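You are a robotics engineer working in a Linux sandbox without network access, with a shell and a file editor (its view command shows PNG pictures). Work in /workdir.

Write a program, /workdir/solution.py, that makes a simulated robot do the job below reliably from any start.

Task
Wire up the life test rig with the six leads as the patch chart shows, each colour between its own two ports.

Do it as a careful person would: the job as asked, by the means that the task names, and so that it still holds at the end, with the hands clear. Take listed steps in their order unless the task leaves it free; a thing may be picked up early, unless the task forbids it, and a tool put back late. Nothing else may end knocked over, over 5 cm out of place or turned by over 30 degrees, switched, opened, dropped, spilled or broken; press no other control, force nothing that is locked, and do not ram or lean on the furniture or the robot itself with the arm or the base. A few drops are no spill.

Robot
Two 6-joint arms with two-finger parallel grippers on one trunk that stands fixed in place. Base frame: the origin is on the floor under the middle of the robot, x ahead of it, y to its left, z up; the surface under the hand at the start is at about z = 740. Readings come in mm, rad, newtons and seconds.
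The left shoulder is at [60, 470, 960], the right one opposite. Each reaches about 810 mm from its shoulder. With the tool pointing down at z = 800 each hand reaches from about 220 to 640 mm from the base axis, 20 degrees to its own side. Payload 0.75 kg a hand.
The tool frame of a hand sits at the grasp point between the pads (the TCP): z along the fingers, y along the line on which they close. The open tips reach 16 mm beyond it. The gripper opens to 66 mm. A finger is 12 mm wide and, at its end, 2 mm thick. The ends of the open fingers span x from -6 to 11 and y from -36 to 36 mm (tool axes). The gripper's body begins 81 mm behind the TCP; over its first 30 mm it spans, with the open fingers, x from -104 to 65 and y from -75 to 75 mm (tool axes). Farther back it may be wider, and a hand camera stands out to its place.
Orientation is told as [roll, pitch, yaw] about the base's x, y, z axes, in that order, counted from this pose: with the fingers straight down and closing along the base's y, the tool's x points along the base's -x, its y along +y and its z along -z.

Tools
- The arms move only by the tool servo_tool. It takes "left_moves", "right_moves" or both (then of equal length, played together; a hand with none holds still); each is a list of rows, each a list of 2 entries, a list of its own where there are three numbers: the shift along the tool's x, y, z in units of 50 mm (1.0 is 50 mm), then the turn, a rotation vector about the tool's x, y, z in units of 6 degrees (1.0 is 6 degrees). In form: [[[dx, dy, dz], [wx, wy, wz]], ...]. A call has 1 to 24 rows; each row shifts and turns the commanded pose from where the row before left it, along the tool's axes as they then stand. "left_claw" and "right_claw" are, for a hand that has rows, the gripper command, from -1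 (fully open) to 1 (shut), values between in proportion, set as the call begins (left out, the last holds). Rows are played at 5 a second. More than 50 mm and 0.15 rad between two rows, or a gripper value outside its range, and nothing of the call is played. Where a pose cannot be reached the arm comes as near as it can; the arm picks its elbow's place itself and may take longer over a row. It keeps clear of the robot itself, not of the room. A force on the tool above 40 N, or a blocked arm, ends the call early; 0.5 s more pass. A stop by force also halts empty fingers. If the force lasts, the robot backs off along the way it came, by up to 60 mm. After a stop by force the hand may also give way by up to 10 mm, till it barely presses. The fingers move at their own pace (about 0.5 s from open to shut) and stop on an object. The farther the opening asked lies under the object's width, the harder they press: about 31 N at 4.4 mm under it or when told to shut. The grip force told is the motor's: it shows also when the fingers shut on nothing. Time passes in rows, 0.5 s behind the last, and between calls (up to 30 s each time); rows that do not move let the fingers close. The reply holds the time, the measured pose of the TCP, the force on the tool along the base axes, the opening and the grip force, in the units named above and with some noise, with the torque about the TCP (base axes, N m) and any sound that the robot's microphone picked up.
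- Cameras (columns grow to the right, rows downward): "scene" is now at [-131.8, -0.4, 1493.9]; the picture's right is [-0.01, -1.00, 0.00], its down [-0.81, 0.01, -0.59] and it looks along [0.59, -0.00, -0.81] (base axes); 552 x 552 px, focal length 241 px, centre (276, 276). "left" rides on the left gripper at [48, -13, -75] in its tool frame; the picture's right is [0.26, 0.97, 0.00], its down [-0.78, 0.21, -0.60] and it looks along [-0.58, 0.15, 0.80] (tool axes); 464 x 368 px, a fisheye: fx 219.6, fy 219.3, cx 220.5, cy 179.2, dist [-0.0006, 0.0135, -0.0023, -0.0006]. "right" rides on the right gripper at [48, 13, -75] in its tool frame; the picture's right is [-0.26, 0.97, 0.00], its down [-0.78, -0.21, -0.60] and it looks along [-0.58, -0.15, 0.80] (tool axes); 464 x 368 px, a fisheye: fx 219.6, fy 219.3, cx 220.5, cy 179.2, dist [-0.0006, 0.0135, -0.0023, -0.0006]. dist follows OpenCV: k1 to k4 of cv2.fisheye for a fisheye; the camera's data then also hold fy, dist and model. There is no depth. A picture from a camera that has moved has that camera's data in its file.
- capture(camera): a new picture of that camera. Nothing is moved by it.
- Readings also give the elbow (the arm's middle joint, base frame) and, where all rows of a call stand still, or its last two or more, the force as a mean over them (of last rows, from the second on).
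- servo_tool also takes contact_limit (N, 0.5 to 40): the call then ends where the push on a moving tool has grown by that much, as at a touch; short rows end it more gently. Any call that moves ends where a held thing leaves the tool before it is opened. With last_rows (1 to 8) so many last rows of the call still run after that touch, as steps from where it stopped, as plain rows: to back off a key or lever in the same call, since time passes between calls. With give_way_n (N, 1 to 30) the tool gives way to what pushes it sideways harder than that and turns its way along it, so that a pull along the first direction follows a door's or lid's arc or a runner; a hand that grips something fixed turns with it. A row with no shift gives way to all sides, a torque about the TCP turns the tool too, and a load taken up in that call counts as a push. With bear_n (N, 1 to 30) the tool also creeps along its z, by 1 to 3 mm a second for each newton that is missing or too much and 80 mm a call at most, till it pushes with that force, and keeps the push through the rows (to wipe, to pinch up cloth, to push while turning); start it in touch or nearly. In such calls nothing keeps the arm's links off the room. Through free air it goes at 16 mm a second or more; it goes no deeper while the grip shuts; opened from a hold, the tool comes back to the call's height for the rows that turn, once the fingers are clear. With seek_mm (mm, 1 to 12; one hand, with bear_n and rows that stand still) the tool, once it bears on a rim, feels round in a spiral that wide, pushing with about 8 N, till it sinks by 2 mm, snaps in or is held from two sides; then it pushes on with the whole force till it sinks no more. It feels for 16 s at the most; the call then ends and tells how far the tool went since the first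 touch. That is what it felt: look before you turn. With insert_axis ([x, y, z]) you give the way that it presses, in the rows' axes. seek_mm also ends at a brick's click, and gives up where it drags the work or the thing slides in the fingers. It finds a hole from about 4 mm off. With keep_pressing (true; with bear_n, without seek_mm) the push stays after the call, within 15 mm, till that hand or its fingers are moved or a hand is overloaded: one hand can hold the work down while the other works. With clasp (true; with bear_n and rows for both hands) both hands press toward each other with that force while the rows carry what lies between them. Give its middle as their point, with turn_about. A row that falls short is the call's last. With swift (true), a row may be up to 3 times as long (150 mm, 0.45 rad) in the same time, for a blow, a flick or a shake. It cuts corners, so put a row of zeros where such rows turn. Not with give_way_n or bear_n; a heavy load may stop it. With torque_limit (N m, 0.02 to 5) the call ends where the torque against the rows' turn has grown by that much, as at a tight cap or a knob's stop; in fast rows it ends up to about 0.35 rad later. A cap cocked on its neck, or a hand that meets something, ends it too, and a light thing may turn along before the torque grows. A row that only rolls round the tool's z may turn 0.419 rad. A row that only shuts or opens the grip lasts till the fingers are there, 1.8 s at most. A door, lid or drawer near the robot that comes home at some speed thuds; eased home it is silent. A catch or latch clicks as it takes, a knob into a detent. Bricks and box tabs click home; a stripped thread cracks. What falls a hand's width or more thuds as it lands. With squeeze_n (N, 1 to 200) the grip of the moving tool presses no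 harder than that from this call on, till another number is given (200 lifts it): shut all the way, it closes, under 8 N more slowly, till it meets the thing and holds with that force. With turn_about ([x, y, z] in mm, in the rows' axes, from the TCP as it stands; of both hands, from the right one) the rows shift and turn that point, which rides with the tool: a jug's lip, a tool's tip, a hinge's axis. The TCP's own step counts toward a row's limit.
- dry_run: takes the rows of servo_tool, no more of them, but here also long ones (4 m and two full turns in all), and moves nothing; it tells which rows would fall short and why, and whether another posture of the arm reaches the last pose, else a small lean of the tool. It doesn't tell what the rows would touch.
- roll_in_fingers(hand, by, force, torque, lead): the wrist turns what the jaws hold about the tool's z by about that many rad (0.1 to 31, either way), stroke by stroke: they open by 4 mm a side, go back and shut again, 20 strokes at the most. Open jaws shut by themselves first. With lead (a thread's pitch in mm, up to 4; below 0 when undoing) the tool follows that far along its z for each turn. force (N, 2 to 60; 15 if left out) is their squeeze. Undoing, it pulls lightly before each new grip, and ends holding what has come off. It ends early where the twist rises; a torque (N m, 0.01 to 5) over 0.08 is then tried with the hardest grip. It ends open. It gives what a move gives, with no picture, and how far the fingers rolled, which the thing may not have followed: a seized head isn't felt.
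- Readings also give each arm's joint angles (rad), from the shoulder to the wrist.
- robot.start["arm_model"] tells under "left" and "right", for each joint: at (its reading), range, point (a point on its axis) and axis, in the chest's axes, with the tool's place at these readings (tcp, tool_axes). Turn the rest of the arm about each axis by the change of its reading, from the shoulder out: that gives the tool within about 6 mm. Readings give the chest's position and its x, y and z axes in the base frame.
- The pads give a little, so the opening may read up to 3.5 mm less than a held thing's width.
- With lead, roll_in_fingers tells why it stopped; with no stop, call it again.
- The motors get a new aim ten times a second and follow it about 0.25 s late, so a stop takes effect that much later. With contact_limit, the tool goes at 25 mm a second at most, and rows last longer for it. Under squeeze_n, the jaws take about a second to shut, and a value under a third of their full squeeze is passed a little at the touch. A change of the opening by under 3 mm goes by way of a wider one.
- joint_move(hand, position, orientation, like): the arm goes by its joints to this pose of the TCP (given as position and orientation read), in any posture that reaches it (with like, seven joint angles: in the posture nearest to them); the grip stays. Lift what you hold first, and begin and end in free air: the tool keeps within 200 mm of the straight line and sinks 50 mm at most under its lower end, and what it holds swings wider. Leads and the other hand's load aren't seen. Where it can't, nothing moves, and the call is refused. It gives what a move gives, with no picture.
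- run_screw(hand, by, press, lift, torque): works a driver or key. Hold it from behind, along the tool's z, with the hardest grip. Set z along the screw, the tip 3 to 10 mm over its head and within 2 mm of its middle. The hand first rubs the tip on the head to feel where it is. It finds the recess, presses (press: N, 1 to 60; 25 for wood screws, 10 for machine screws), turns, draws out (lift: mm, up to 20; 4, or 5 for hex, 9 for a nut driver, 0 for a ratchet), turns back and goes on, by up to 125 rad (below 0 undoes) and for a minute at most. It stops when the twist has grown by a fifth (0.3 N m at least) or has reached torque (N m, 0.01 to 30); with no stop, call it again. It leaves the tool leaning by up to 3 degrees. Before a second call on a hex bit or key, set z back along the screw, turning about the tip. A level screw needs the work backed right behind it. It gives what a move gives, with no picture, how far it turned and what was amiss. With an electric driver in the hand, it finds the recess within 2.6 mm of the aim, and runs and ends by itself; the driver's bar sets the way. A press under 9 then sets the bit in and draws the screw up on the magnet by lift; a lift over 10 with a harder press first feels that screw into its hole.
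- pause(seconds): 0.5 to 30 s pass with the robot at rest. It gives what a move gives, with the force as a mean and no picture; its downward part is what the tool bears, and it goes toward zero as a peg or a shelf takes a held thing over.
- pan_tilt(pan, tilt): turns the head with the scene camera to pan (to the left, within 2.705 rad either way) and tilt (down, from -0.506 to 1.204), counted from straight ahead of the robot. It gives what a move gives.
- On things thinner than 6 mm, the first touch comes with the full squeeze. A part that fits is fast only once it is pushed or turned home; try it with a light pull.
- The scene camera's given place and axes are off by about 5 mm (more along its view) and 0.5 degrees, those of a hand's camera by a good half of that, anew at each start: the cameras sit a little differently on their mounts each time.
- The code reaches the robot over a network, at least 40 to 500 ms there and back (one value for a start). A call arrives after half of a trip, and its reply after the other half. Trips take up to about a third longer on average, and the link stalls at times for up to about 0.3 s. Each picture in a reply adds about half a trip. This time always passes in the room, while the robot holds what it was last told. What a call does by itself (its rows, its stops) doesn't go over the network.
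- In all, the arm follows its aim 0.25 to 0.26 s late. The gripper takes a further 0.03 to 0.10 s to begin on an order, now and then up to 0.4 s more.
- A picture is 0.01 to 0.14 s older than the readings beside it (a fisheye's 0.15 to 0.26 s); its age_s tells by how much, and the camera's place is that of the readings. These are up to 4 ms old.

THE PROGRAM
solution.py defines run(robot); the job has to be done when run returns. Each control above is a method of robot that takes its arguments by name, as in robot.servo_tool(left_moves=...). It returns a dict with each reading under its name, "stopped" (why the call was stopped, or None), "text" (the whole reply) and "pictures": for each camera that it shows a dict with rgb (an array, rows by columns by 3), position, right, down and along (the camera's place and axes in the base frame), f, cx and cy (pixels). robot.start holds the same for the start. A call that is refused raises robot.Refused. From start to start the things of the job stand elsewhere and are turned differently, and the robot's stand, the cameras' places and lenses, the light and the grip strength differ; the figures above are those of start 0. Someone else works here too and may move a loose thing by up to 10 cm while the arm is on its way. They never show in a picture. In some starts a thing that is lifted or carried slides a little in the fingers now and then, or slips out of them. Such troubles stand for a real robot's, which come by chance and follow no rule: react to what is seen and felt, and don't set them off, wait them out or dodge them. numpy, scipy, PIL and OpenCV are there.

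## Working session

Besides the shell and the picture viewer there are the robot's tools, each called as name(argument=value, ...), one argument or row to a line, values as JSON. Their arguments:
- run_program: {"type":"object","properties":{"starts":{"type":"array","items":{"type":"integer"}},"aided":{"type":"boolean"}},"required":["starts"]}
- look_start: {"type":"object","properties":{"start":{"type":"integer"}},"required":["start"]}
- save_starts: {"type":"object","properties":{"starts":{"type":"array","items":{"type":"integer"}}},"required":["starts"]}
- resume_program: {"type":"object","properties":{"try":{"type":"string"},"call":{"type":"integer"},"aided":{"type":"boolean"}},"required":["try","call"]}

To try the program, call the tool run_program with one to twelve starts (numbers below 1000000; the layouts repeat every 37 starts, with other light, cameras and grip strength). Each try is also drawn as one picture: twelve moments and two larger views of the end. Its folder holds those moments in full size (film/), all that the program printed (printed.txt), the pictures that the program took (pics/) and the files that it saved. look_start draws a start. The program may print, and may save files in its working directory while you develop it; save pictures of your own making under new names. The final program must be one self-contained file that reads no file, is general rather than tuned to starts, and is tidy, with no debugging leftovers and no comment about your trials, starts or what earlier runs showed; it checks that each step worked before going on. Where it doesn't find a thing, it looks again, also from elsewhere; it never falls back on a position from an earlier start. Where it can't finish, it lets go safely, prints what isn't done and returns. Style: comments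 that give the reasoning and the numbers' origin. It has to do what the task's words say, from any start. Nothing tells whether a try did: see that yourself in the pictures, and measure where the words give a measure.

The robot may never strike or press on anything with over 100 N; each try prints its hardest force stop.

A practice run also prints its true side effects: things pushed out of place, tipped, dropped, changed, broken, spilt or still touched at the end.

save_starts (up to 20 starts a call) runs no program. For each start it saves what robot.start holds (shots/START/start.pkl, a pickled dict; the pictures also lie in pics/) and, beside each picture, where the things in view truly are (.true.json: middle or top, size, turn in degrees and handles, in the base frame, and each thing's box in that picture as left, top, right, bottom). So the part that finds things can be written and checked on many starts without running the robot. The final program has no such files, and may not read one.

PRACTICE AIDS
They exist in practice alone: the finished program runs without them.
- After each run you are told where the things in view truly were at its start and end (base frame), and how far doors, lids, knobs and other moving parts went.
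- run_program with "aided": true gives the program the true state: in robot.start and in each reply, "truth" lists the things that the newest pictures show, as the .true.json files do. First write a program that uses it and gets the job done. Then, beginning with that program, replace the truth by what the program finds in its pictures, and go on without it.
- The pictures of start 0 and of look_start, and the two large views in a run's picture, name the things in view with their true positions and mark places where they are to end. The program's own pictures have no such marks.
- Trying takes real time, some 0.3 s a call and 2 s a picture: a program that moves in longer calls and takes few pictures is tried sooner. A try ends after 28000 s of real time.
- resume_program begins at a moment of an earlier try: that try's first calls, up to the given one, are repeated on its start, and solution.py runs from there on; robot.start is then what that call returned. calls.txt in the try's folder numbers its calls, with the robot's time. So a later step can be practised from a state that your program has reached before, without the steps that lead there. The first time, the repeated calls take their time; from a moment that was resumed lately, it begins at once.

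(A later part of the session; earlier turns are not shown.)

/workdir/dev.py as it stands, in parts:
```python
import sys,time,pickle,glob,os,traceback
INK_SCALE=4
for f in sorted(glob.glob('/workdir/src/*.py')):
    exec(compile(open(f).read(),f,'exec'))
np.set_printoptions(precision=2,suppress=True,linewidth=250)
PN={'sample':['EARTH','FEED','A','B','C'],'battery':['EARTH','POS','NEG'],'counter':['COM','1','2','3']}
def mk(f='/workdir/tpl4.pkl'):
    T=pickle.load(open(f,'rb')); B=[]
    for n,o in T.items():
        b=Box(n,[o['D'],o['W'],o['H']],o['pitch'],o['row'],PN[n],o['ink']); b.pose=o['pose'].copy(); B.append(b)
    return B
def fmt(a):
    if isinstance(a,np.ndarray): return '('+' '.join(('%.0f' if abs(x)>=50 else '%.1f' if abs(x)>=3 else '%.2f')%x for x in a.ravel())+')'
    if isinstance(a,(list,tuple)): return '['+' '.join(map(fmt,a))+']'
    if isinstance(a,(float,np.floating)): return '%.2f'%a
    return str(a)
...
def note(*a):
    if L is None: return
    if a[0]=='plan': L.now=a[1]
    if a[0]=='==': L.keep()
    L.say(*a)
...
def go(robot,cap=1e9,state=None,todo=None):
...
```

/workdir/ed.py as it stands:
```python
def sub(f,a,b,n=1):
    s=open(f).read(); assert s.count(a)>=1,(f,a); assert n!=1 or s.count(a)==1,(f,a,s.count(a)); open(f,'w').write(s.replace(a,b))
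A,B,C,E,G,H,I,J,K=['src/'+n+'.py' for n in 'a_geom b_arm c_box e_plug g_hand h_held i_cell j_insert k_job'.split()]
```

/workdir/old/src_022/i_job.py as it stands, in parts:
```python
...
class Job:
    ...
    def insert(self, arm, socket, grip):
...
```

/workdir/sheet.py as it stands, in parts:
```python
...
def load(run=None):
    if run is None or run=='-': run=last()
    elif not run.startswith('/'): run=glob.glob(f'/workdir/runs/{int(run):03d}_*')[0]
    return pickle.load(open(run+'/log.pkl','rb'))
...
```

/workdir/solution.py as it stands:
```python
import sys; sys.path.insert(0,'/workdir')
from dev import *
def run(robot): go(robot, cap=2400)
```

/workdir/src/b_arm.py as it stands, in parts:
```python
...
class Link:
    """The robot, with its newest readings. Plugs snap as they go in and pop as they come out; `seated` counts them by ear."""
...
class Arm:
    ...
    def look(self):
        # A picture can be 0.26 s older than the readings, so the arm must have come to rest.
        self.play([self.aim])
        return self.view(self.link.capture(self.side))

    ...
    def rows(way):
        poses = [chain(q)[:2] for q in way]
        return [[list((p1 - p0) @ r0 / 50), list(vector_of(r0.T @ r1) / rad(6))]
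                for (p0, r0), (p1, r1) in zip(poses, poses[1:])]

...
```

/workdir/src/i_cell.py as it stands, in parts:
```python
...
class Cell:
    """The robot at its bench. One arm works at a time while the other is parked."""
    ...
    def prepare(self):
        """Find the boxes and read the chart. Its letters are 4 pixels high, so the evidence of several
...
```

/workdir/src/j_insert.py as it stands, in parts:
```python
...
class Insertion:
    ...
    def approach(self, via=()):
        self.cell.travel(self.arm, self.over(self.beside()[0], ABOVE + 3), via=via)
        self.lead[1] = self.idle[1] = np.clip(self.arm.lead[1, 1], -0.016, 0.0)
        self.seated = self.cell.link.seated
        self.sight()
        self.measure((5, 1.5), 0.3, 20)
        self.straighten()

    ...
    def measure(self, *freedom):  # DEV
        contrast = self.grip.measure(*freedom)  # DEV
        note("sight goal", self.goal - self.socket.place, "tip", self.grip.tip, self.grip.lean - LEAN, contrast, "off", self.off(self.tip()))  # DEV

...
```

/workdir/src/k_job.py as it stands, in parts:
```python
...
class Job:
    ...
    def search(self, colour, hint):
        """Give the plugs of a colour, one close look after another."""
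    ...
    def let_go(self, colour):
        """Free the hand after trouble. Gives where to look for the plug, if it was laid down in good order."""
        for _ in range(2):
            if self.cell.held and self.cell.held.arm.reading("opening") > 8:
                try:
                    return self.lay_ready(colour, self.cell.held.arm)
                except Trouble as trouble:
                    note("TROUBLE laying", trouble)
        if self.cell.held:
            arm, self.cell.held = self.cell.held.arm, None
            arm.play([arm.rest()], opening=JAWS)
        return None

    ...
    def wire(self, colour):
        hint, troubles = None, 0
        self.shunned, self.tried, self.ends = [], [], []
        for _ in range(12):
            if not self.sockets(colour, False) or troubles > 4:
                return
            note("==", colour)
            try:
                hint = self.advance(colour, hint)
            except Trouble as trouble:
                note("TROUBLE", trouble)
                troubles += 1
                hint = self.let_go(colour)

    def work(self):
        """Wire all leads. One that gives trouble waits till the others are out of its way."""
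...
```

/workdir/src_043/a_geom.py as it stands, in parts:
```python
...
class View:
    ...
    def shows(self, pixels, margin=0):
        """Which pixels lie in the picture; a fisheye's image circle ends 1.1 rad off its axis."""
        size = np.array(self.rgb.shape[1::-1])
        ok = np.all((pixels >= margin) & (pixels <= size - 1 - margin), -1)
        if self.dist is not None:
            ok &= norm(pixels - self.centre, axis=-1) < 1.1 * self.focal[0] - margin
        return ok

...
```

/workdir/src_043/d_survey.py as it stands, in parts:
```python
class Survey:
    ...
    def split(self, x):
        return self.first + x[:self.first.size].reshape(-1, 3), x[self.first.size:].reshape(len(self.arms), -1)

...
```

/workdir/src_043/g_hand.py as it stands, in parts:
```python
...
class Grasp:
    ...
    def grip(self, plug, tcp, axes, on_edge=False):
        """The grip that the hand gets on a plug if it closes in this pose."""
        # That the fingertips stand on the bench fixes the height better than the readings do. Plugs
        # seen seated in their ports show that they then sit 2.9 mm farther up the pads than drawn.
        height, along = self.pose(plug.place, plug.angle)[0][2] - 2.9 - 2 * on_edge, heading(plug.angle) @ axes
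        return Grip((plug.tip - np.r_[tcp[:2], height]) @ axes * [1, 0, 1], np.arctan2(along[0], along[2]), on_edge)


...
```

```bash
cd /workdir && cat src/c_box.py src/d_survey.py src/f_chart.py; cat fake.py
```

```text
class Box:
    """One of the three units. Its own axes: x to the back, y to the left, origin mid-panel."""

    def __init__(self, name, size, pitch, row, ports, ink):
        self.name, self.size, self.ink = name, np.array(size, float), ink
        middle = (len(ports) - 1) / 2
        self.ports = {p: np.array([row, (middle - i) * pitch, 0.0]) for i, p in enumerate(ports)}
        self.pose = np.zeros(3)  # x, y and yaw
        # A mark is a word, a port or a display: letters under 2.5 mm apart run together.
        words = cv2.dilate((ink > 0.5).astype(np.uint8), np.ones((1, int(2.5 * INK_SCALE)), np.uint8))
        self.marks = []
        for x, y, w, h, _ in cv2.connectedComponentsWithStats(words)[2][1:]:
            centre = (np.array(ink.shape) / 2 - [y + h / 2, x + w / 2]) / INK_SCALE
            self.marks.append((np.r_[centre, 0.0], np.array([h + 5 * INK_SCALE, w + 2.5 * INK_SCALE, 0]) / 2 / INK_SCALE))

    @property
    def top(self):
        return TABLE + self.size[2]

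    def to_base(self, points, pose=None):
        x, y, yaw = self.pose if pose is None else pose
        return np.asarray(points) @ rot_z(yaw).T + [x, y, self.top]

    def to_own(self, points):
        return (np.asarray(points) - [*self.pose[:2], self.top]) @ rot_z(self.pose[2])

    def port(self, name):
        return self.to_base(self.ports[name])

    def distance(self, points):
        """How far points lie outside the box's outline, seen from above (negative inside)."""
        over = np.abs(self.to_own(points)[..., :2]) - self.size[:2] / 2
        return norm(np.maximum(over, 0), axis=-1) + np.minimum(over.max(-1), 0)

    def ink_at(self, own):
        place = (np.array(self.ink.shape) - 1) / 2 - own[..., :2] * INK_SCALE
        return cv2.remap(self.ink, place[..., ::-1].astype(np.float32), None, cv2.INTER_LINEAR)


def vertex(a, b, c):
    return float(np.clip((a - c) / (2 * (a - 2 * b + c) - 1e-9), -0.5, 0.5))


def peak_of(score, y, x):
    """The place of a local maximum, to a fraction of a pixel."""
    return np.array([x + vertex(*score[y, x - 1:x + 2]), y + vertex(*score[y - 1:y + 2, x])])


RING = np.array([[a, b, 0] for a in (-1, 0, 1) for b in (-1, 0, 1) if a or b], float)


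def match_marks(view, boxes, reach, keep=1):
    """Look for each mark within `reach` pixels of where this view should show it.

    Gives (box, the mark's place on it, pixel, correlation), for up to `keep` places a mark.
    A mark that a finger, a lead or a plug covers correlates badly and drops out.
    """
    border = reach + 2
    grey = cv2.copyMakeBorder(cv2.GaussianBlur(view.grey(), (0, 0), 0.6), *[border] * 4, cv2.BORDER_REPLICATE)
    found = []
    for box in boxes:
        if view.position[2] < box.top + 15:
            continue
        for centre, half in box.marks:
            outline = view.pixels(box.to_base(centre + RING * half))
            if not view.shows(outline, 1).all() or min(cv2.minAreaRect(outline.astype(np.float32))[1]) < 4.5:
                continue
            (x0, y0), (x1, y1) = np.floor(outline.min(0)).astype(int), np.ceil(outline.max(0)).astype(int) + 1
            fine = 2 if (x1 - x0) * (y1 - y0) > 900 else 4
            grid = np.meshgrid(*[(np.arange(a * fine, b * fine) + 0.5) / fine - 0.5 for a, b in ((x0, x1), (y0, y1))])
            own = box.to_own(view.on_level(np.stack(grid, -1), box.top))
            inside = np.all(np.abs(own - centre)[..., :2] < half[:2], -1).astype(np.float32)
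            patch, mask = (cv2.resize(a, (x1 - x0, y1 - y0), interpolation=cv2.INTER_AREA)
                           for a in (box.ink_at(own) * inside, inside))
            patch = 1 - cv2.GaussianBlur(patch, (0, 0), 0.85, borderType=cv2.BORDER_CONSTANT)
            area = grey[y0 + 1:y1 + 2 * border - 1, x0 + 1:x1 + 2 * border - 1]
            score = cv2.matchTemplate(area, patch, cv2.TM_CCOEFF_NORMED, mask=(mask > 0.7).astype(np.float32))
            score = np.nan_to_num(score, nan=0, posinf=0, neginf=0)
            tops = (score == cv2.dilate(score, np.ones((5, 5)))) & (score > 0.62) & (score < 1.001)
            places = sorted(np.argwhere(tops[1:-1, 1:-1]) + 1, key=lambda p: -score[p[0], p[1]])
            for y, x in places[:keep]:
                pixel = view.pixels(box.to_base(centre)) + peak_of(score, y, x) - (reach + 1)
                found.append((box, centre, pixel, float(score[y, x])))
    return found


def pixel_error(correlation):
    """A clean match is good to a quarter pixel; a partly covered one to about one."""
    return 0.2 + 3.0 * (1 - np.asarray(correlation))


def solve(residuals, spread, start=None, rounds=8, scale=2.0):
    """Least squares with a Gaussian prior round zero, in which outliers count less and less.

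    `residuals` gives one row per observation, in units of its error; `spread` holds the
    prior's standard deviations.
    """
    spread = np.asarray(spread, float)
    x = np.zeros(len(spread)) if start is None else np.array(start, float) / spread
    for k in range(rounds):
        r = residuals(x * spread)
        jac = np.stack([(residuals((x + 1e-3 * e) * spread) - r) / 1e-3 for e in np.eye(len(x))], -1)
        width = scale * max(1, 2 ** (rounds - 4 - k))
        weight = 1 / (1 + (r * r).mean(1) / width ** 2)
        info = np.einsum("n,nki,nkj->ij", weight, jac, jac) + np.eye(len(x))
        x = x - np.linalg.solve(info, np.einsum("n,nki,nk->i", weight, jac, r) + x)
    return x * spread


def common_turn(view, found, tolerance):
    """The turn of the camera that most matches agree on, tried from pairs of them."""
    want = unit(np.array([b.to_base(c) for b, c, _, _ in found]) - view.position)
    seen = view.rays([f[2] for f in found])
    mark = np.unique(want.round(6), axis=0, return_inverse=True)[1].ravel()
    worth = np.array([f[3] for f in found]) - 0.5
    best, answer = 0, None
    pairs = np.argwhere(np.triu((np.abs(np.arccos(np.clip(want @ want.T, -1, 1)) - np.arccos(np.clip(seen @ seen.T, -1, 1)))
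                                 < tolerance) & (want @ want.T < np.cos(0.12))))
    for pair in sorted(pairs, key=lambda p: -worth[p].sum())[:600]:
        u, _, vt = np.linalg.svd(want[pair].T @ seen[pair])
        turn = u @ np.diag([1, 1, np.linalg.det(u @ vt)]) @ vt
        fit = worth * np.maximum(0, 1 - (norm(seen @ turn.T - want, axis=1) / tolerance) ** 2)
        total = ndimage.maximum(fit, mark, np.unique(mark)).sum()
        if total > best and np.trace(turn) > 1 + 2 * np.cos(0.3):
            best, answer = total, (vector_of(turn), [f for f, w in zip(found, fit) if w > 0])
    return answer


def view_change(view, found, shift, turn, start=None, trust=None):
    """The change of a view's pose that brings these matches into place; `shift` and `turn` tell how far
    off it may be. With `trust`, marks on other boxes than that one count less, because the boxes' places
    are known less well than their print."""
    points, pixels = np.array([b.to_base(c) for b, c, _, _ in found]), np.array([f[2] for f in found])
    error = np.array([[pixel_error(f[3]) + 0.4 * (trust is not None and f[0] is not trust)] for f in found])
    return solve(lambda change: (view.moved(change).pixels(points) - pixels) / error, np.repeat([shift, turn], 3), start)


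def locate(view, boxes, shift, turn, trust=None):
    """Correct a view's pose by the print on the boxes. Gives the corrected view and the matches that
    bear it out, or None."""
    reach = int(view.focal[0] * (2.5 * turn + 2 * shift / 120)) + 3
    found = match_marks(view, boxes, min(reach, 60), keep=3)
    agreed = common_turn(view, found, 0.02 + shift / 400) if len(found) > 2 else None
    if agreed is None:
        return None
    change, found = np.r_[0, 0, 0, agreed[0]], agreed[1]
    for reach in (7, 3, 2, 0):
        if len(found) < 3:
            return None
        change = view_change(view, found, shift, turn, change, trust)
        if reach:
            found = match_marks(view.moved(change), boxes, reach)
    view = view.moved(change)
    found = [f for f in found if norm(view.pixels(f[0].to_base(f[1])) - f[2]) < 1.5]
    return (view, found) if len(found) >= 4 else None


def level_grid(centre, half, z, step):
    """Points of a level rectangle, laid out as a map: x up, y to the left."""
    xs, ys = (c + np.arange(h, -h - 1e-6, -step) for c, h in zip(centre, half))
    return np.stack(np.broadcast_arrays(xs[:, None], ys[None, :], float(z)), -1)


def spot_box(view, box, around=(520, 0, 0), reach=(200, 380, 0.6), step=2.5):
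    """Find a box's panel in a picture of the head camera, within `reach` of a pose. Gives the correlation and the pose."""
    grid = level_grid(around[:2], np.add(reach[:2], step * (box.size[1] / 2 // step + 12)), box.top, step)
    seen = np.log(view.sample(view.grey(), grid) + 10)
    # Only the print is compared, not the light that falls on it.
    seen = seen - cv2.GaussianBlur(seen, (0, 0), 12 / step)
    best = (-1.0, None)
    patch = level_grid((0, 0), [step * (box.size[1] / 2 // step + 12)] * 2, 0, step / 4)
    for yaw in around[2] + np.arange(-reach[2], reach[2] + 0.01, 0.03):
        own = patch @ rot_z(yaw)
        over = (np.abs(own[..., :2]) - box.size[:2] / 2).max(-1)
        # Ink gives back about a fifth of the panel's light, what lies round it about half; the
        # camera's pixels are about 4 mm wide there.
        light = np.where(over < 0, 1 - 0.8 * box.ink_at(own), 0.5).astype(np.float32)
        light = np.log(cv2.GaussianBlur(light, (0, 0), 2.6 * 4 / step)[::4, ::4])
        light, mask = light - cv2.GaussianBlur(light, (0, 0), 12 / step), (over < 3)[::4, ::4].astype(np.float32)
        score = np.nan_to_num(cv2.matchTemplate(seen, light, cv2.TM_CCOEFF_NORMED, mask=mask), nan=0, posinf=0, neginf=0)
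        y, x = np.unravel_index(score.argmax(), score.shape)
        if best[0] < score[y, x] < 1:
            best = (float(score[y, x]), np.r_[grid[y + len(light) // 2, x + len(light) // 2, :2], yaw])
    return best
class Survey:
    """The boxes' poses and both arms' errors, fitted together to the print seen by the hands."""

    def __init__(self, boxes, arms):
        self.boxes, self.arms, self.sights = boxes, arms, []
        self.first = np.array([b.pose for b in boxes])
        self.estimate = np.zeros(3 * len(boxes) + len(arms) * len(ARM_SPREAD))

    def add(self, arm, view, found):
        owners = np.array([self.boxes.index(f[0]) for f in found])
        own, pixels = np.array([f[1] for f in found]), np.array([f[2] for f in found])
        points = np.array([b.to_base(c) for b, c, _, _ in found])
        # Beyond the fitted errors a camera's pose scatters by about 1 mm and 0.3 degrees, which
        # moves all marks of one picture together.
        scatter = np.stack([(view.moved(d).pixels(points) - view.pixels(points)).ravel()
                            for d in np.diag([1.0] * 3 + [0.005] * 3)], -1)
        cov = np.diag(np.repeat(pixel_error([f[3] for f in found]), 2) ** 2) + scatter @ scatter.T
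        self.sights.append((arm, arm.q.copy(), view.picture, owners, own, pixels, np.linalg.inv(np.linalg.cholesky(cov))))

    def split(self, x):
        return self.first + x[:self.first.size].reshape(-1, 3), x[self.first.size:].reshape(len(self.arms), -1)

    def misses(self, x):
        poses, errors = self.split(x)
        rows = []
        for arm, q, picture, owners, own, pixels, whiten in self.sights:
            points = np.stack([b.to_base(own, p) for b, p in zip(self.boxes, poses)])[owners, np.arange(len(own))]
            seen = arm.view(picture, q, errors[self.arms.index(arm)]).pixels(points)
            rows.append((whiten @ (seen - pixels).ravel()).reshape(-1, 2))
        return np.concatenate(rows)

    def fit(self, rounds=8):
        # The head camera placed the boxes to about 10 mm and 3 degrees.
        spread = np.r_[np.tile([10, 10, 0.05], len(self.boxes)), np.tile(ARM_SPREAD, len(self.arms))]
        self.estimate = solve(self.misses, spread, self.estimate, rounds)
        poses, errors = self.split(self.estimate)
        for box, pose in zip(self.boxes, poses):
            box.pose = pose
        for arm, error in zip(self.arms, errors):
            arm.error = error
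# ---------------------------------------------------------------------------
# The patch chart: an A3 sheet that leans back by 30 degrees. On it, u runs to
# the left from the middle and v up from the lower edge. Each row holds a bar in
# the lead's colour and, for each end, a stripe in the box's colour and a dark
# label with the port's name.
# ---------------------------------------------------------------------------
SHEET, SHEET_LEAN = np.array([420.0, 297.0]), rad(30)
ROWS = 242.0 - 43 * np.arange(6)
LABELS, LABEL_SIZE, STRIPES = (66.0, -176.0), np.array([50.0, 31.0]), (200.0, -42.0)
# log(red, green, blue) of the bars against the paper.
BARS = {"red": (-0.3, -1.2, -1.2), "green": (-1.0, -0.4, -0.85), "blue": (-1.1, -0.75, -0.25),
        "yellow": (0.0, -0.1, -0.75), "black": (-1.5, -1.5, -1.5), "white": (0.05, 0.05, 0.05)}
# How much a box's stripe darkens the paper's red and blue.
STRIPE_SHADE = {"battery": (-0.3, -0.3), "sample": (-0.1, -0.25), "counter": (-0.75, -0.5)}


def sheet_grid(centre, half, step):
    """Places (u, v) of a rectangle on the sheet, laid out as one reads it."""
    return np.stack(np.meshgrid(*[c + np.arange(h, -h - 1e-6, -step) for c, h in zip(centre, half)]), -1)


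def on_sheet(pose, places):
    axes = rot_z(pose[2]) @ rot_y(SHEET_LEAN)
    return places @ axes[:, 1:].T + [pose[0], pose[1], TABLE]


def chart_pattern(view, step=5.0):
    """The picture and the sheet's layout, both with even light taken out, and the layout's places."""
    grey = np.log(view.grey() + 10)
    places = sheet_grid((0, 160), (230, 155), step)
    u, v = places[..., 0], places[..., 1]
    label = (np.abs(u[..., None] - LABELS).min(-1) < LABEL_SIZE[0] / 2) & (np.abs(v[..., None] - ROWS).min(-1) < LABEL_SIZE[1] / 2)
    title = (np.abs(u - 5) < 195) & (np.abs(v - 283) < 11)
    pattern = ((np.abs(u) < SHEET[0] / 2) & (v < SHEET[1] + 5)) - label * 1.0 - title * 0.4
    pattern = cv2.GaussianBlur(pattern.astype(np.float32), (0, 0), 0.7)
    return cv2.GaussianBlur(grey, (0, 0), 0.7) - cv2.GaussianBlur(grey, (0, 0), 8), pattern - cv2.GaussianBlur(pattern, (0, 0), 32 / step), places


def spot_chart(view, behind, step=5.0):
    """Find the chart by the pattern of its labels. Gives the correlation and (x, y, yaw) of its foot."""
    grey, pattern, places = chart_pattern(view, step)
    band, best = sheet_grid((0, 160), (630, 155), step), (-1.0, None)
    for x, yaw in itertools.product(behind[0] + np.arange(0, 260, 12), np.arange(-0.35, 0.36, 0.05)):
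        pose = np.array([x, behind[1], yaw])
        score = cv2.matchTemplate(view.sample(grey, on_sheet(pose, band)), pattern, cv2.TM_CCOEFF_NORMED)[0]
        if score.max() > best[0]:
            best = (score.max(), pose + (400 - step * score.argmax()) * heading(yaw + np.pi / 2))
    fit = minimize(lambda p: -np.corrcoef(view.sample(grey, on_sheet(p, places)).ravel(), pattern.ravel())[0, 1], best[1],
                   method="Nelder-Mead", options={"initial_simplex": best[1] + np.r_[np.zeros((1, 3)), np.diag([5, 4, 0.02])], "maxfev": 120})
    return -fit.fun, fit.x


def label_of(box, port, blur):
    """How a port's label should look, a pixel to the mm: the panel's word, as large as fits."""
    centre, half = min(box.marks, key=lambda mark: norm(mark[0] - box.ports[port] - [-22, 0, 0]))
    word = box.ink_at(centre + level_grid((0, 0), half[:2], 0, 0.25))
    x, y, w, h = cv2.boundingRect((word > 0.5).astype(np.uint8))
    scale = min(43 / w, 22 / h)
    move = np.array([[scale, 0, 24.5 - scale * (x + w / 2 - 0.5)], [0, scale, 15 - scale * (y + h / 2 - 0.5)]])
    label = cv2.warpAffine(cv2.GaussianBlur(word, (0, 0), 0.5 / scale), move, (50, 31))
    return cv2.GaussianBlur(np.pad(label, 8, constant_values=1), (0, 0), blur)[10:-10, 10:-10]


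def chart_evidence(view, pose, boxes):
    """How well each row's bar fits each colour, and each end's label and stripe each port."""
    light = np.log(view.rgb.astype(np.float32) + 8)

    def patch(centre, half):
        return view.sample(light, on_sheet(pose, sheet_grid(centre, half, 1.0)))

    def shade(centre, half, beside):
        return np.mean(patch(centre, half), (0, 1)) - np.median(patch(np.add(centre, beside), half), (0, 1))

    bars = np.array([shade((0, v), (25, 3), (0, 21)) for v in ROWS])
    colours = -norm(bars[:, None] - np.array(list(BARS.values())), axis=2)
    pixel = norm(on_sheet(pose, SHEET * [0, 0.5]) - view.position) / view.focal[0]
    labels = [[label_of(box, port, k * pixel) for k in (0.45, 0.7)] for box in boxes for port in box.ports]
    shades = np.array([STRIPE_SHADE[box.name] for box in boxes for _ in box.ports])
    ports = []
    for v, (u, stripe) in itertools.product(ROWS, zip(LABELS, STRIPES)):
        seen = np.exp(patch((u, v), LABEL_SIZE / 2 + 4).mean(2))
        words = [max(cv2.matchTemplate(seen, t, cv2.TM_CCOEFF_NORMED).max() for t in pair) for pair in labels]
        ports.append(words - 0.3 * norm(shade((stripe, v + 12), (1, 2), (-25, 0))[[0, 2]] - shades, axis=1))
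    return colours, np.array(ports)


def best_match(scores):
    """The best one-to-one matching of the chart's entries (one or two a row) to what they may be.
    Gives the row of each thing, and the lead over the best matching that differs in that."""
    rows = np.arange(len(scores)) * len(ROWS) // len(scores)
    entries, things = linear_sum_assignment(scores, maximize=True)
    others = []
    for row, thing in zip(rows, things):
        barred = scores.copy()
        barred[rows == row, thing] = -1e3
        others.append(barred[linear_sum_assignment(barred, maximize=True)].sum())
    return rows[things.argsort()], scores[entries, things].sum() - max(others)
# kinematic stand-in for smoke tests of the planning code (no pictures of its own)
import pickle
from dev import *
import dev
class Fake:
    class Refused(Exception): pass
    def __init__(s,start=1):
        s.start=pickle.load(open(f'/workdir/shots/{start}/start.pkl','rb')); s.r=dict(s.start); s.r['text']=''; s.r['stopped']=None
        s.sh={h:np.add(s.r['chest position'],s.r['arm_model'][h]['point'][1]) for h in('left','right')}; s.pose={}; s.rowsn=0; s.swifts=0
    def put(s,h,p,R):
        sign=1 if h=='right' else -1
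        q=posture(p-s.sh[h],R); s.pose[h]=(p,R)
        if np.isnan(q).any(): print('fake: unreachable'); return
        yaw,pitch,roll=Rotation.from_matrix(R@tool_axes(0)).as_euler('ZYX')
        s.r=dict(s.r); s.r[h+'_position']=list(p); s.r[h+'_orientation']=[roll,pitch,yaw]; s.r[h+'_joint angles']=[sign*q[0],q[1],0,q[2],sign*q[3],q[4],sign*q[5]]
    def joint_move(s,hand,position,orientation,like=None):
        s.put(hand,np.array(position),tool_axes(orientation[2],orientation[1],orientation[0])); return s.r
    def servo_tool(s,**k):
        for h in('left','right'):
            if h+'_moves' in k:
                p,R=s.pose[h]
                assert 1<=len(k[h+'_moves'])<=24
                for a,b in k[h+'_moves']:
                    f=3 if k.get('swift') else 1; assert norm(a)<=f and norm(b)*rad(6)<=0.15*f,(a,b)
                    s.swifts+=f==3
                    p=p+R@np.array(a)*50; R=R@rot_of(np.array(b)*rad(6)); s.rowsn+=1
                s.put(h,p,R)
                if h+'_claw' in k: s.r[h+'_opening']=max(33*(1-k[h+'_claw']),12)
        s.r['clock']=s.rowsn/5
        return s.r
def cell_from(state,start=1):
    link=Link(Fake(start)); cell=Cell(link,mk())
    for a in cell.arms: a.jump(cell.park_pose(a))
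    restore(cell,state)
    for a in cell.arms: a.jump(cell.park_pose(a)); cell.parked.add(a)
    return cell
```

```bash
cd /workdir && python - <<'EOF'
import pickle,cv2,numpy as np,lzma
T=pickle.load(open('tpl4.pkl','rb')); rows=[]
for n,o in T.items():
    k=o['ink']; print(n,k.shape,k.dtype,k.min(),k.max(),len(np.unique(k)),np.histogram(k,10)[0],{a:b for a,b in o.items() if a!='ink'})
    b=(k>0.5).astype(np.uint8)*255
    print(len(cv2.imencode('.png',b,[cv2.IMWRITE_PNG_BILEVEL,1,cv2.IMWRITE_PNG_COMPRESSION,9])[1]),len(cv2.imencode('.webp',b,[cv2.IMWRITE_WEBP_QUALITY,101])[1]))
    rows.append((k*255).astype(np.uint8))
cv2.imwrite('v/a.png',cv2.resize(np.hstack(rows),None,fx=.6,fy=.6,interpolation=cv2.INTER_AREA))
EOF
grep -n "note(\|tag(\|# DEV" src/*.py | wc -l
```

```text
sample (400, 880) float32 0.0 1.0 2 [321518      0      0      0      0      0      0      0      0  30482] {'pose': array([ 4.66471383e+02, -6.58636303e+01,  7.07600352e-02]), 'H': np.float64(45.05173147490926), 'pitch': np.float64(43.329428843362145), 'row': np.float64(-10.929571565586567), 'W': np.float64(219.46250524764127), 'D': np.float64(96.33115190244762), 'av': array([[1., 1., 1., ..., 1., 1., 1.],
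       [1., 1., 1., ..., 1., 1., 1.],
       [1., 1., 1., ..., 1., 1., 1.],
       ...,
       [1., 1., 1., ..., 1., 1., 1.],
       [1., 1., 1., ..., 1., 1., 1.],
       [1., 1., 1., ..., 1., 1., 1.]], shape=(400, 880))}
2170 1822
battery (400, 600) float32 0.0 1.0 2 [215772      0      0      0      0      0      0      0      0  24228] {'pose': array([ 6.13784665e+02, -3.26663497e-01,  1.62837324e-02]), 'H': np.float64(60.08753381798341), 'pitch': np.float64(45.45023854710908), 'row': np.float64(-10.887401011579016), 'W': np.float64(147.4859877228842), 'D': np.float64(94.73884984973297), 'av': array([[1., 1., 1., ..., 1., 1., 1.],
       [1., 1., 1., ..., 1., 1., 1.],
       [1., 1., 1., ..., 1., 1., 1.],
       ...,
       [1., 1., 1., ..., 1., 1., 1.],
       [1., 1., 1., ..., 1., 1., 1.],
       [1., 1., 1., ..., 1., 1., 1.]], shape=(400, 600))}
2134 1722
counter (400, 720) float32 0.0 1.0 2 [245770      0      0      0      0      0      0      0      0  42230] {'pose': array([ 6.06432545e+02, -1.95209144e+02, -5.66077915e-02]), 'H': np.float64(60.030704719753224), 'pitch': np.float64(42.212699266486815), 'row': np.float64(-8.803378318275016), 'W': np.float64(178.00504518706342), 'D': np.float64(91.67645461062052), 'av': array([[1., 1., 1., ..., 1., 1., 1.],
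       [1., 1., 1., ..., 1., 1., 1.],
       [1., 1., 1., ..., 1., 1., 1.],
       ...,
       [1., 1., 1., ..., 1., 1., 1.],
       [1., 1., 1., ..., 1., 1., 1.],
       [1., 1., 1., ..., 1., 1., 1.]], shape=(400, 720))}
2234 2014
55
```

View /workdir/v/a.png

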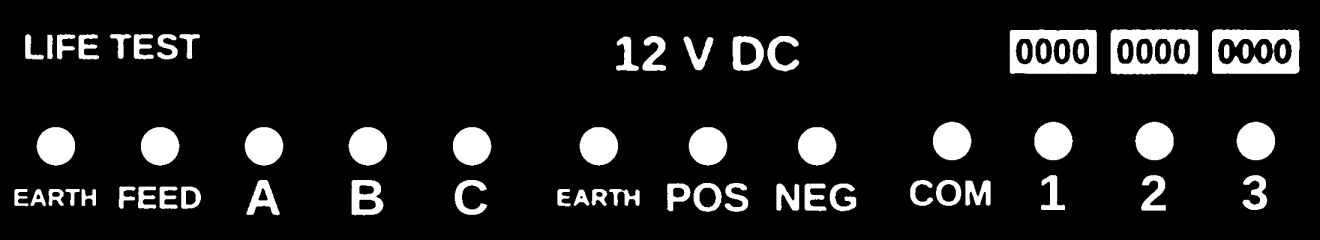

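```bash
cd /workdir && python - <<'EOF'
import pickle,cv2,numpy as np,base64,textwrap
T=pickle.load(open('tpl4.pkl','rb'))
out='''# ---------------------------------------------------------------------------
# The three boxes: depth, width and height, the ports' pitch and the x of their
# row, as measured in pictures of the hand cameras. The print on each panel is
# traced from such pictures too, and kept as a PNG of one bit.
# ---------------------------------------------------------------------------
BOXES = [
'''
PN={'sample':['EARTH','FEED','A','B','C'],'battery':['EARTH','POS','NEG'],'counter':['COM','1','2','3']}
for n,o in T.items():
    b=base64.b64encode(cv2.imencode('.png',(o['ink']>0.5).astype(np.uint8)*255,[cv2.IMWRITE_PNG_BILEVEL,1,cv2.IMWRITE_PNG_COMPRESSION,9])[1]).decode()
    ports='('+', '.join('"%s"'%p for p in PN[n])+')'
    out+=f'    ("{n}", ({o["D"]:.1f}, {o["W"]:.1f}, {o["H"]:.1f}), {o["pitch"]:.2f}, {o["row"]:.2f}, {ports}, """\n'+textwrap.indent('\n'.join(b[i:i+128] for i in range(0,len(b),128)),' '*8)+'"""),\n'
out+=''']


def run(robot):
    cell = Cell(Link(robot), [Box(*figures) for figures in BOXES])
    try:
        cell.prepare()
    except Trouble as trouble:
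        print(f"not done: no lead is wired, since {trouble}")
        return
    Job(cell).work()
    for socket in cell.bench.sockets:
        if not socket.filled:
            print(f"not done: {socket}")
    print(f"{cell.link.seated} of {len(cell.bench.sockets)} plugs have snapped in")
'''
open('src/l_run.py','w').write(out)
from ed import *
sub(C,'''class Box:
''','''# ---------------------------------------------------------------------------
# The boxes, and finding them by the print on their panels.
# ---------------------------------------------------------------------------
INK_SCALE = 4  # pixels to the mm in the tracings of that print


class Box:
''')
sub(C,'''pitch, row, ports, ink):
''','''pitch, row, ports, tracing):
        ink = cv2.imdecode(np.frombuffer(base64.b64decode(tracing), np.uint8), cv2.IMREAD_GRAYSCALE).astype(np.float32) / 255
''')
s=open('dev.py').read()
a=s.index("def mk("); b=s.index("def fmt(")
s=s[:a]+"def mk(): return [Box(*f) for f in BOXES]\n"+s[b:]
s=s.replace("INK_SCALE=4\n","")
open('dev.py','w').write(s)
EOF
cat > build.py <<'EOF'
# build.py dev|final [out]: one self-contained file from src/
import sys,glob,re,ast
mode=sys.argv[1]; out=sys.argv[2] if len(sys.argv)>2 else 'solution.py'
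HEAD='''"""Wire the life test rig with its six leads, as the patch chart shows.

The head camera finds the three boxes and reads the chart. Close looks by the hand cameras at the print on the
panels then place the boxes and tell what the arms' readings get wrong. Each plug is taken from the bench, laid
down and taken again where it lies badly for its port, set upright over the port, and pushed till it snaps in
and is seen to sit on the panel. A step that fails raises Trouble; the plug is then laid down, and the work goes
on from a fresh look.
"""
'''
s=HEAD+'\n\n'.join(open(f).read().rstrip('\n')+'\n' for f in sorted(glob.glob('src/*.py')))
if mode=='dev':
    d=open('dev.py').read(); d=d[d.index('np.set_printoptions'):]
    d=re.sub(r".*shots/0/start.pkl.*\n","",d)
    s+='\n\nimport time,pickle,traceback\n'+d+'\ndef run(robot): go(robot, cap=2600)\n'
else:
    s=s.replace('note("TROUBLE", trouble)','print(f"{colour} lead: {trouble}")').replace('note("TROUBLE laying", trouble)','print(f"{colour} lead: {trouble}")')
    s='\n'.join(l for l in s.split('\n') if not re.match(r'\s*(note|tag)\(',l) and not l.endswith('# DEV'))
    s=s.replace('self.measure(','self.grip.measure(')
    s=re.sub(r'\n\n\n+(    )',r'\n\n\1',s)
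    assert not re.search(r'\b(note|tag)\(|\.off\(',s)
    tree=ast.parse(s)
    # unused locals, arguments, imports, functions, attributes and constants
    for f in ast.walk(tree):
        if isinstance(f,ast.FunctionDef):
            st={n.id for n in ast.walk(f) if isinstance(n,ast.Name) and isinstance(n.ctx,ast.Store)}|{a.arg for a in f.args.args}
            ld={n.id for n in ast.walk(f) if isinstance(n,ast.Name) and isinstance(n.ctx,ast.Load)}
            if st-ld-{'_','self'}: print('unused in',f.name,st-ld-{'_','self'})
    used={n.id for n in ast.walk(tree) if isinstance(n,ast.Name) and isinstance(n.ctx,ast.Load)}|{n.attr for n in ast.walk(tree) if isinstance(n,ast.Attribute) and isinstance(n.ctx,ast.Load)}
    made={n.name for n in ast.walk(tree) if isinstance(n,(ast.FunctionDef,ast.ClassDef))}|{n.attr for n in ast.walk(tree) if isinstance(n,ast.Attribute) and isinstance(n.ctx,ast.Store)}|{n.id for n in ast.walk(tree) if isinstance(n,ast.Name) and isinstance(n.ctx,ast.Store)}|{a.asname or a.name for n in ast.walk(tree) if isinstance(n,(ast.Import,ast.ImportFrom)) for a in n.names}
    print('never used:',made-used-{'_','run','__init__','__str__'})
    import builtins
    names={n.id for n in ast.walk(tree) if isinstance(n,ast.Name)}-made-set(dir(builtins))-{a.arg for a in ast.walk(tree) if isinstance(a,ast.arg)}
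    print('undefined:',names,'longest line',max(map(len,s.split('\n'))))
compile(s,out,'exec'); open(out,'w').write(s); print(out,s.count('\n'),'lines')
EOF
python build.py final /tmp/final.py; python build.py dev; python t_smoke.py 44 s | tail -3; cd /tmp && python -c "
import final,pickle,numpy as np
T=pickle.load(open('/workdir/tpl4.pkl','rb'))
for f in final.BOXES: print(np.array_equal(final.Box(*f).ink,T[f[0]]['ink']))
import sys; sys.path.insert(0,'/workdir'); import solution; print(solution.run, solution.mk())"
```

```text
unused in routes {'a_axes', 'b_axes'}
unused in travel {'axes'}
unused in lap {'stopped'}
unused in pick {'contrast'}
never used: {'a_axes', 'b_axes', 'least_squares'}
undefined: {'trouble', 'refusal'} longest line 147
/tmp/final.py 2212 lines
solution.py 2343 lines
44 red land d274 | l bPOS b1 | l sFEED b1 cpu 1.4 sim 63
44 green | r t0 0.6 lay (311 181) 1.0 39 land d260 | l bEARTH b1 | l sEARTH b1 cpu 3.6 sim 140
swift rows 1168
True
True
True
<function run at 0x7f672c5c8680> [<solution.Box object at 0x7f672dcfb620>, <solution.Box object at 0x7f6746c6e490>, <solution.Box object at 0x7f6746c6e5d0>]
```

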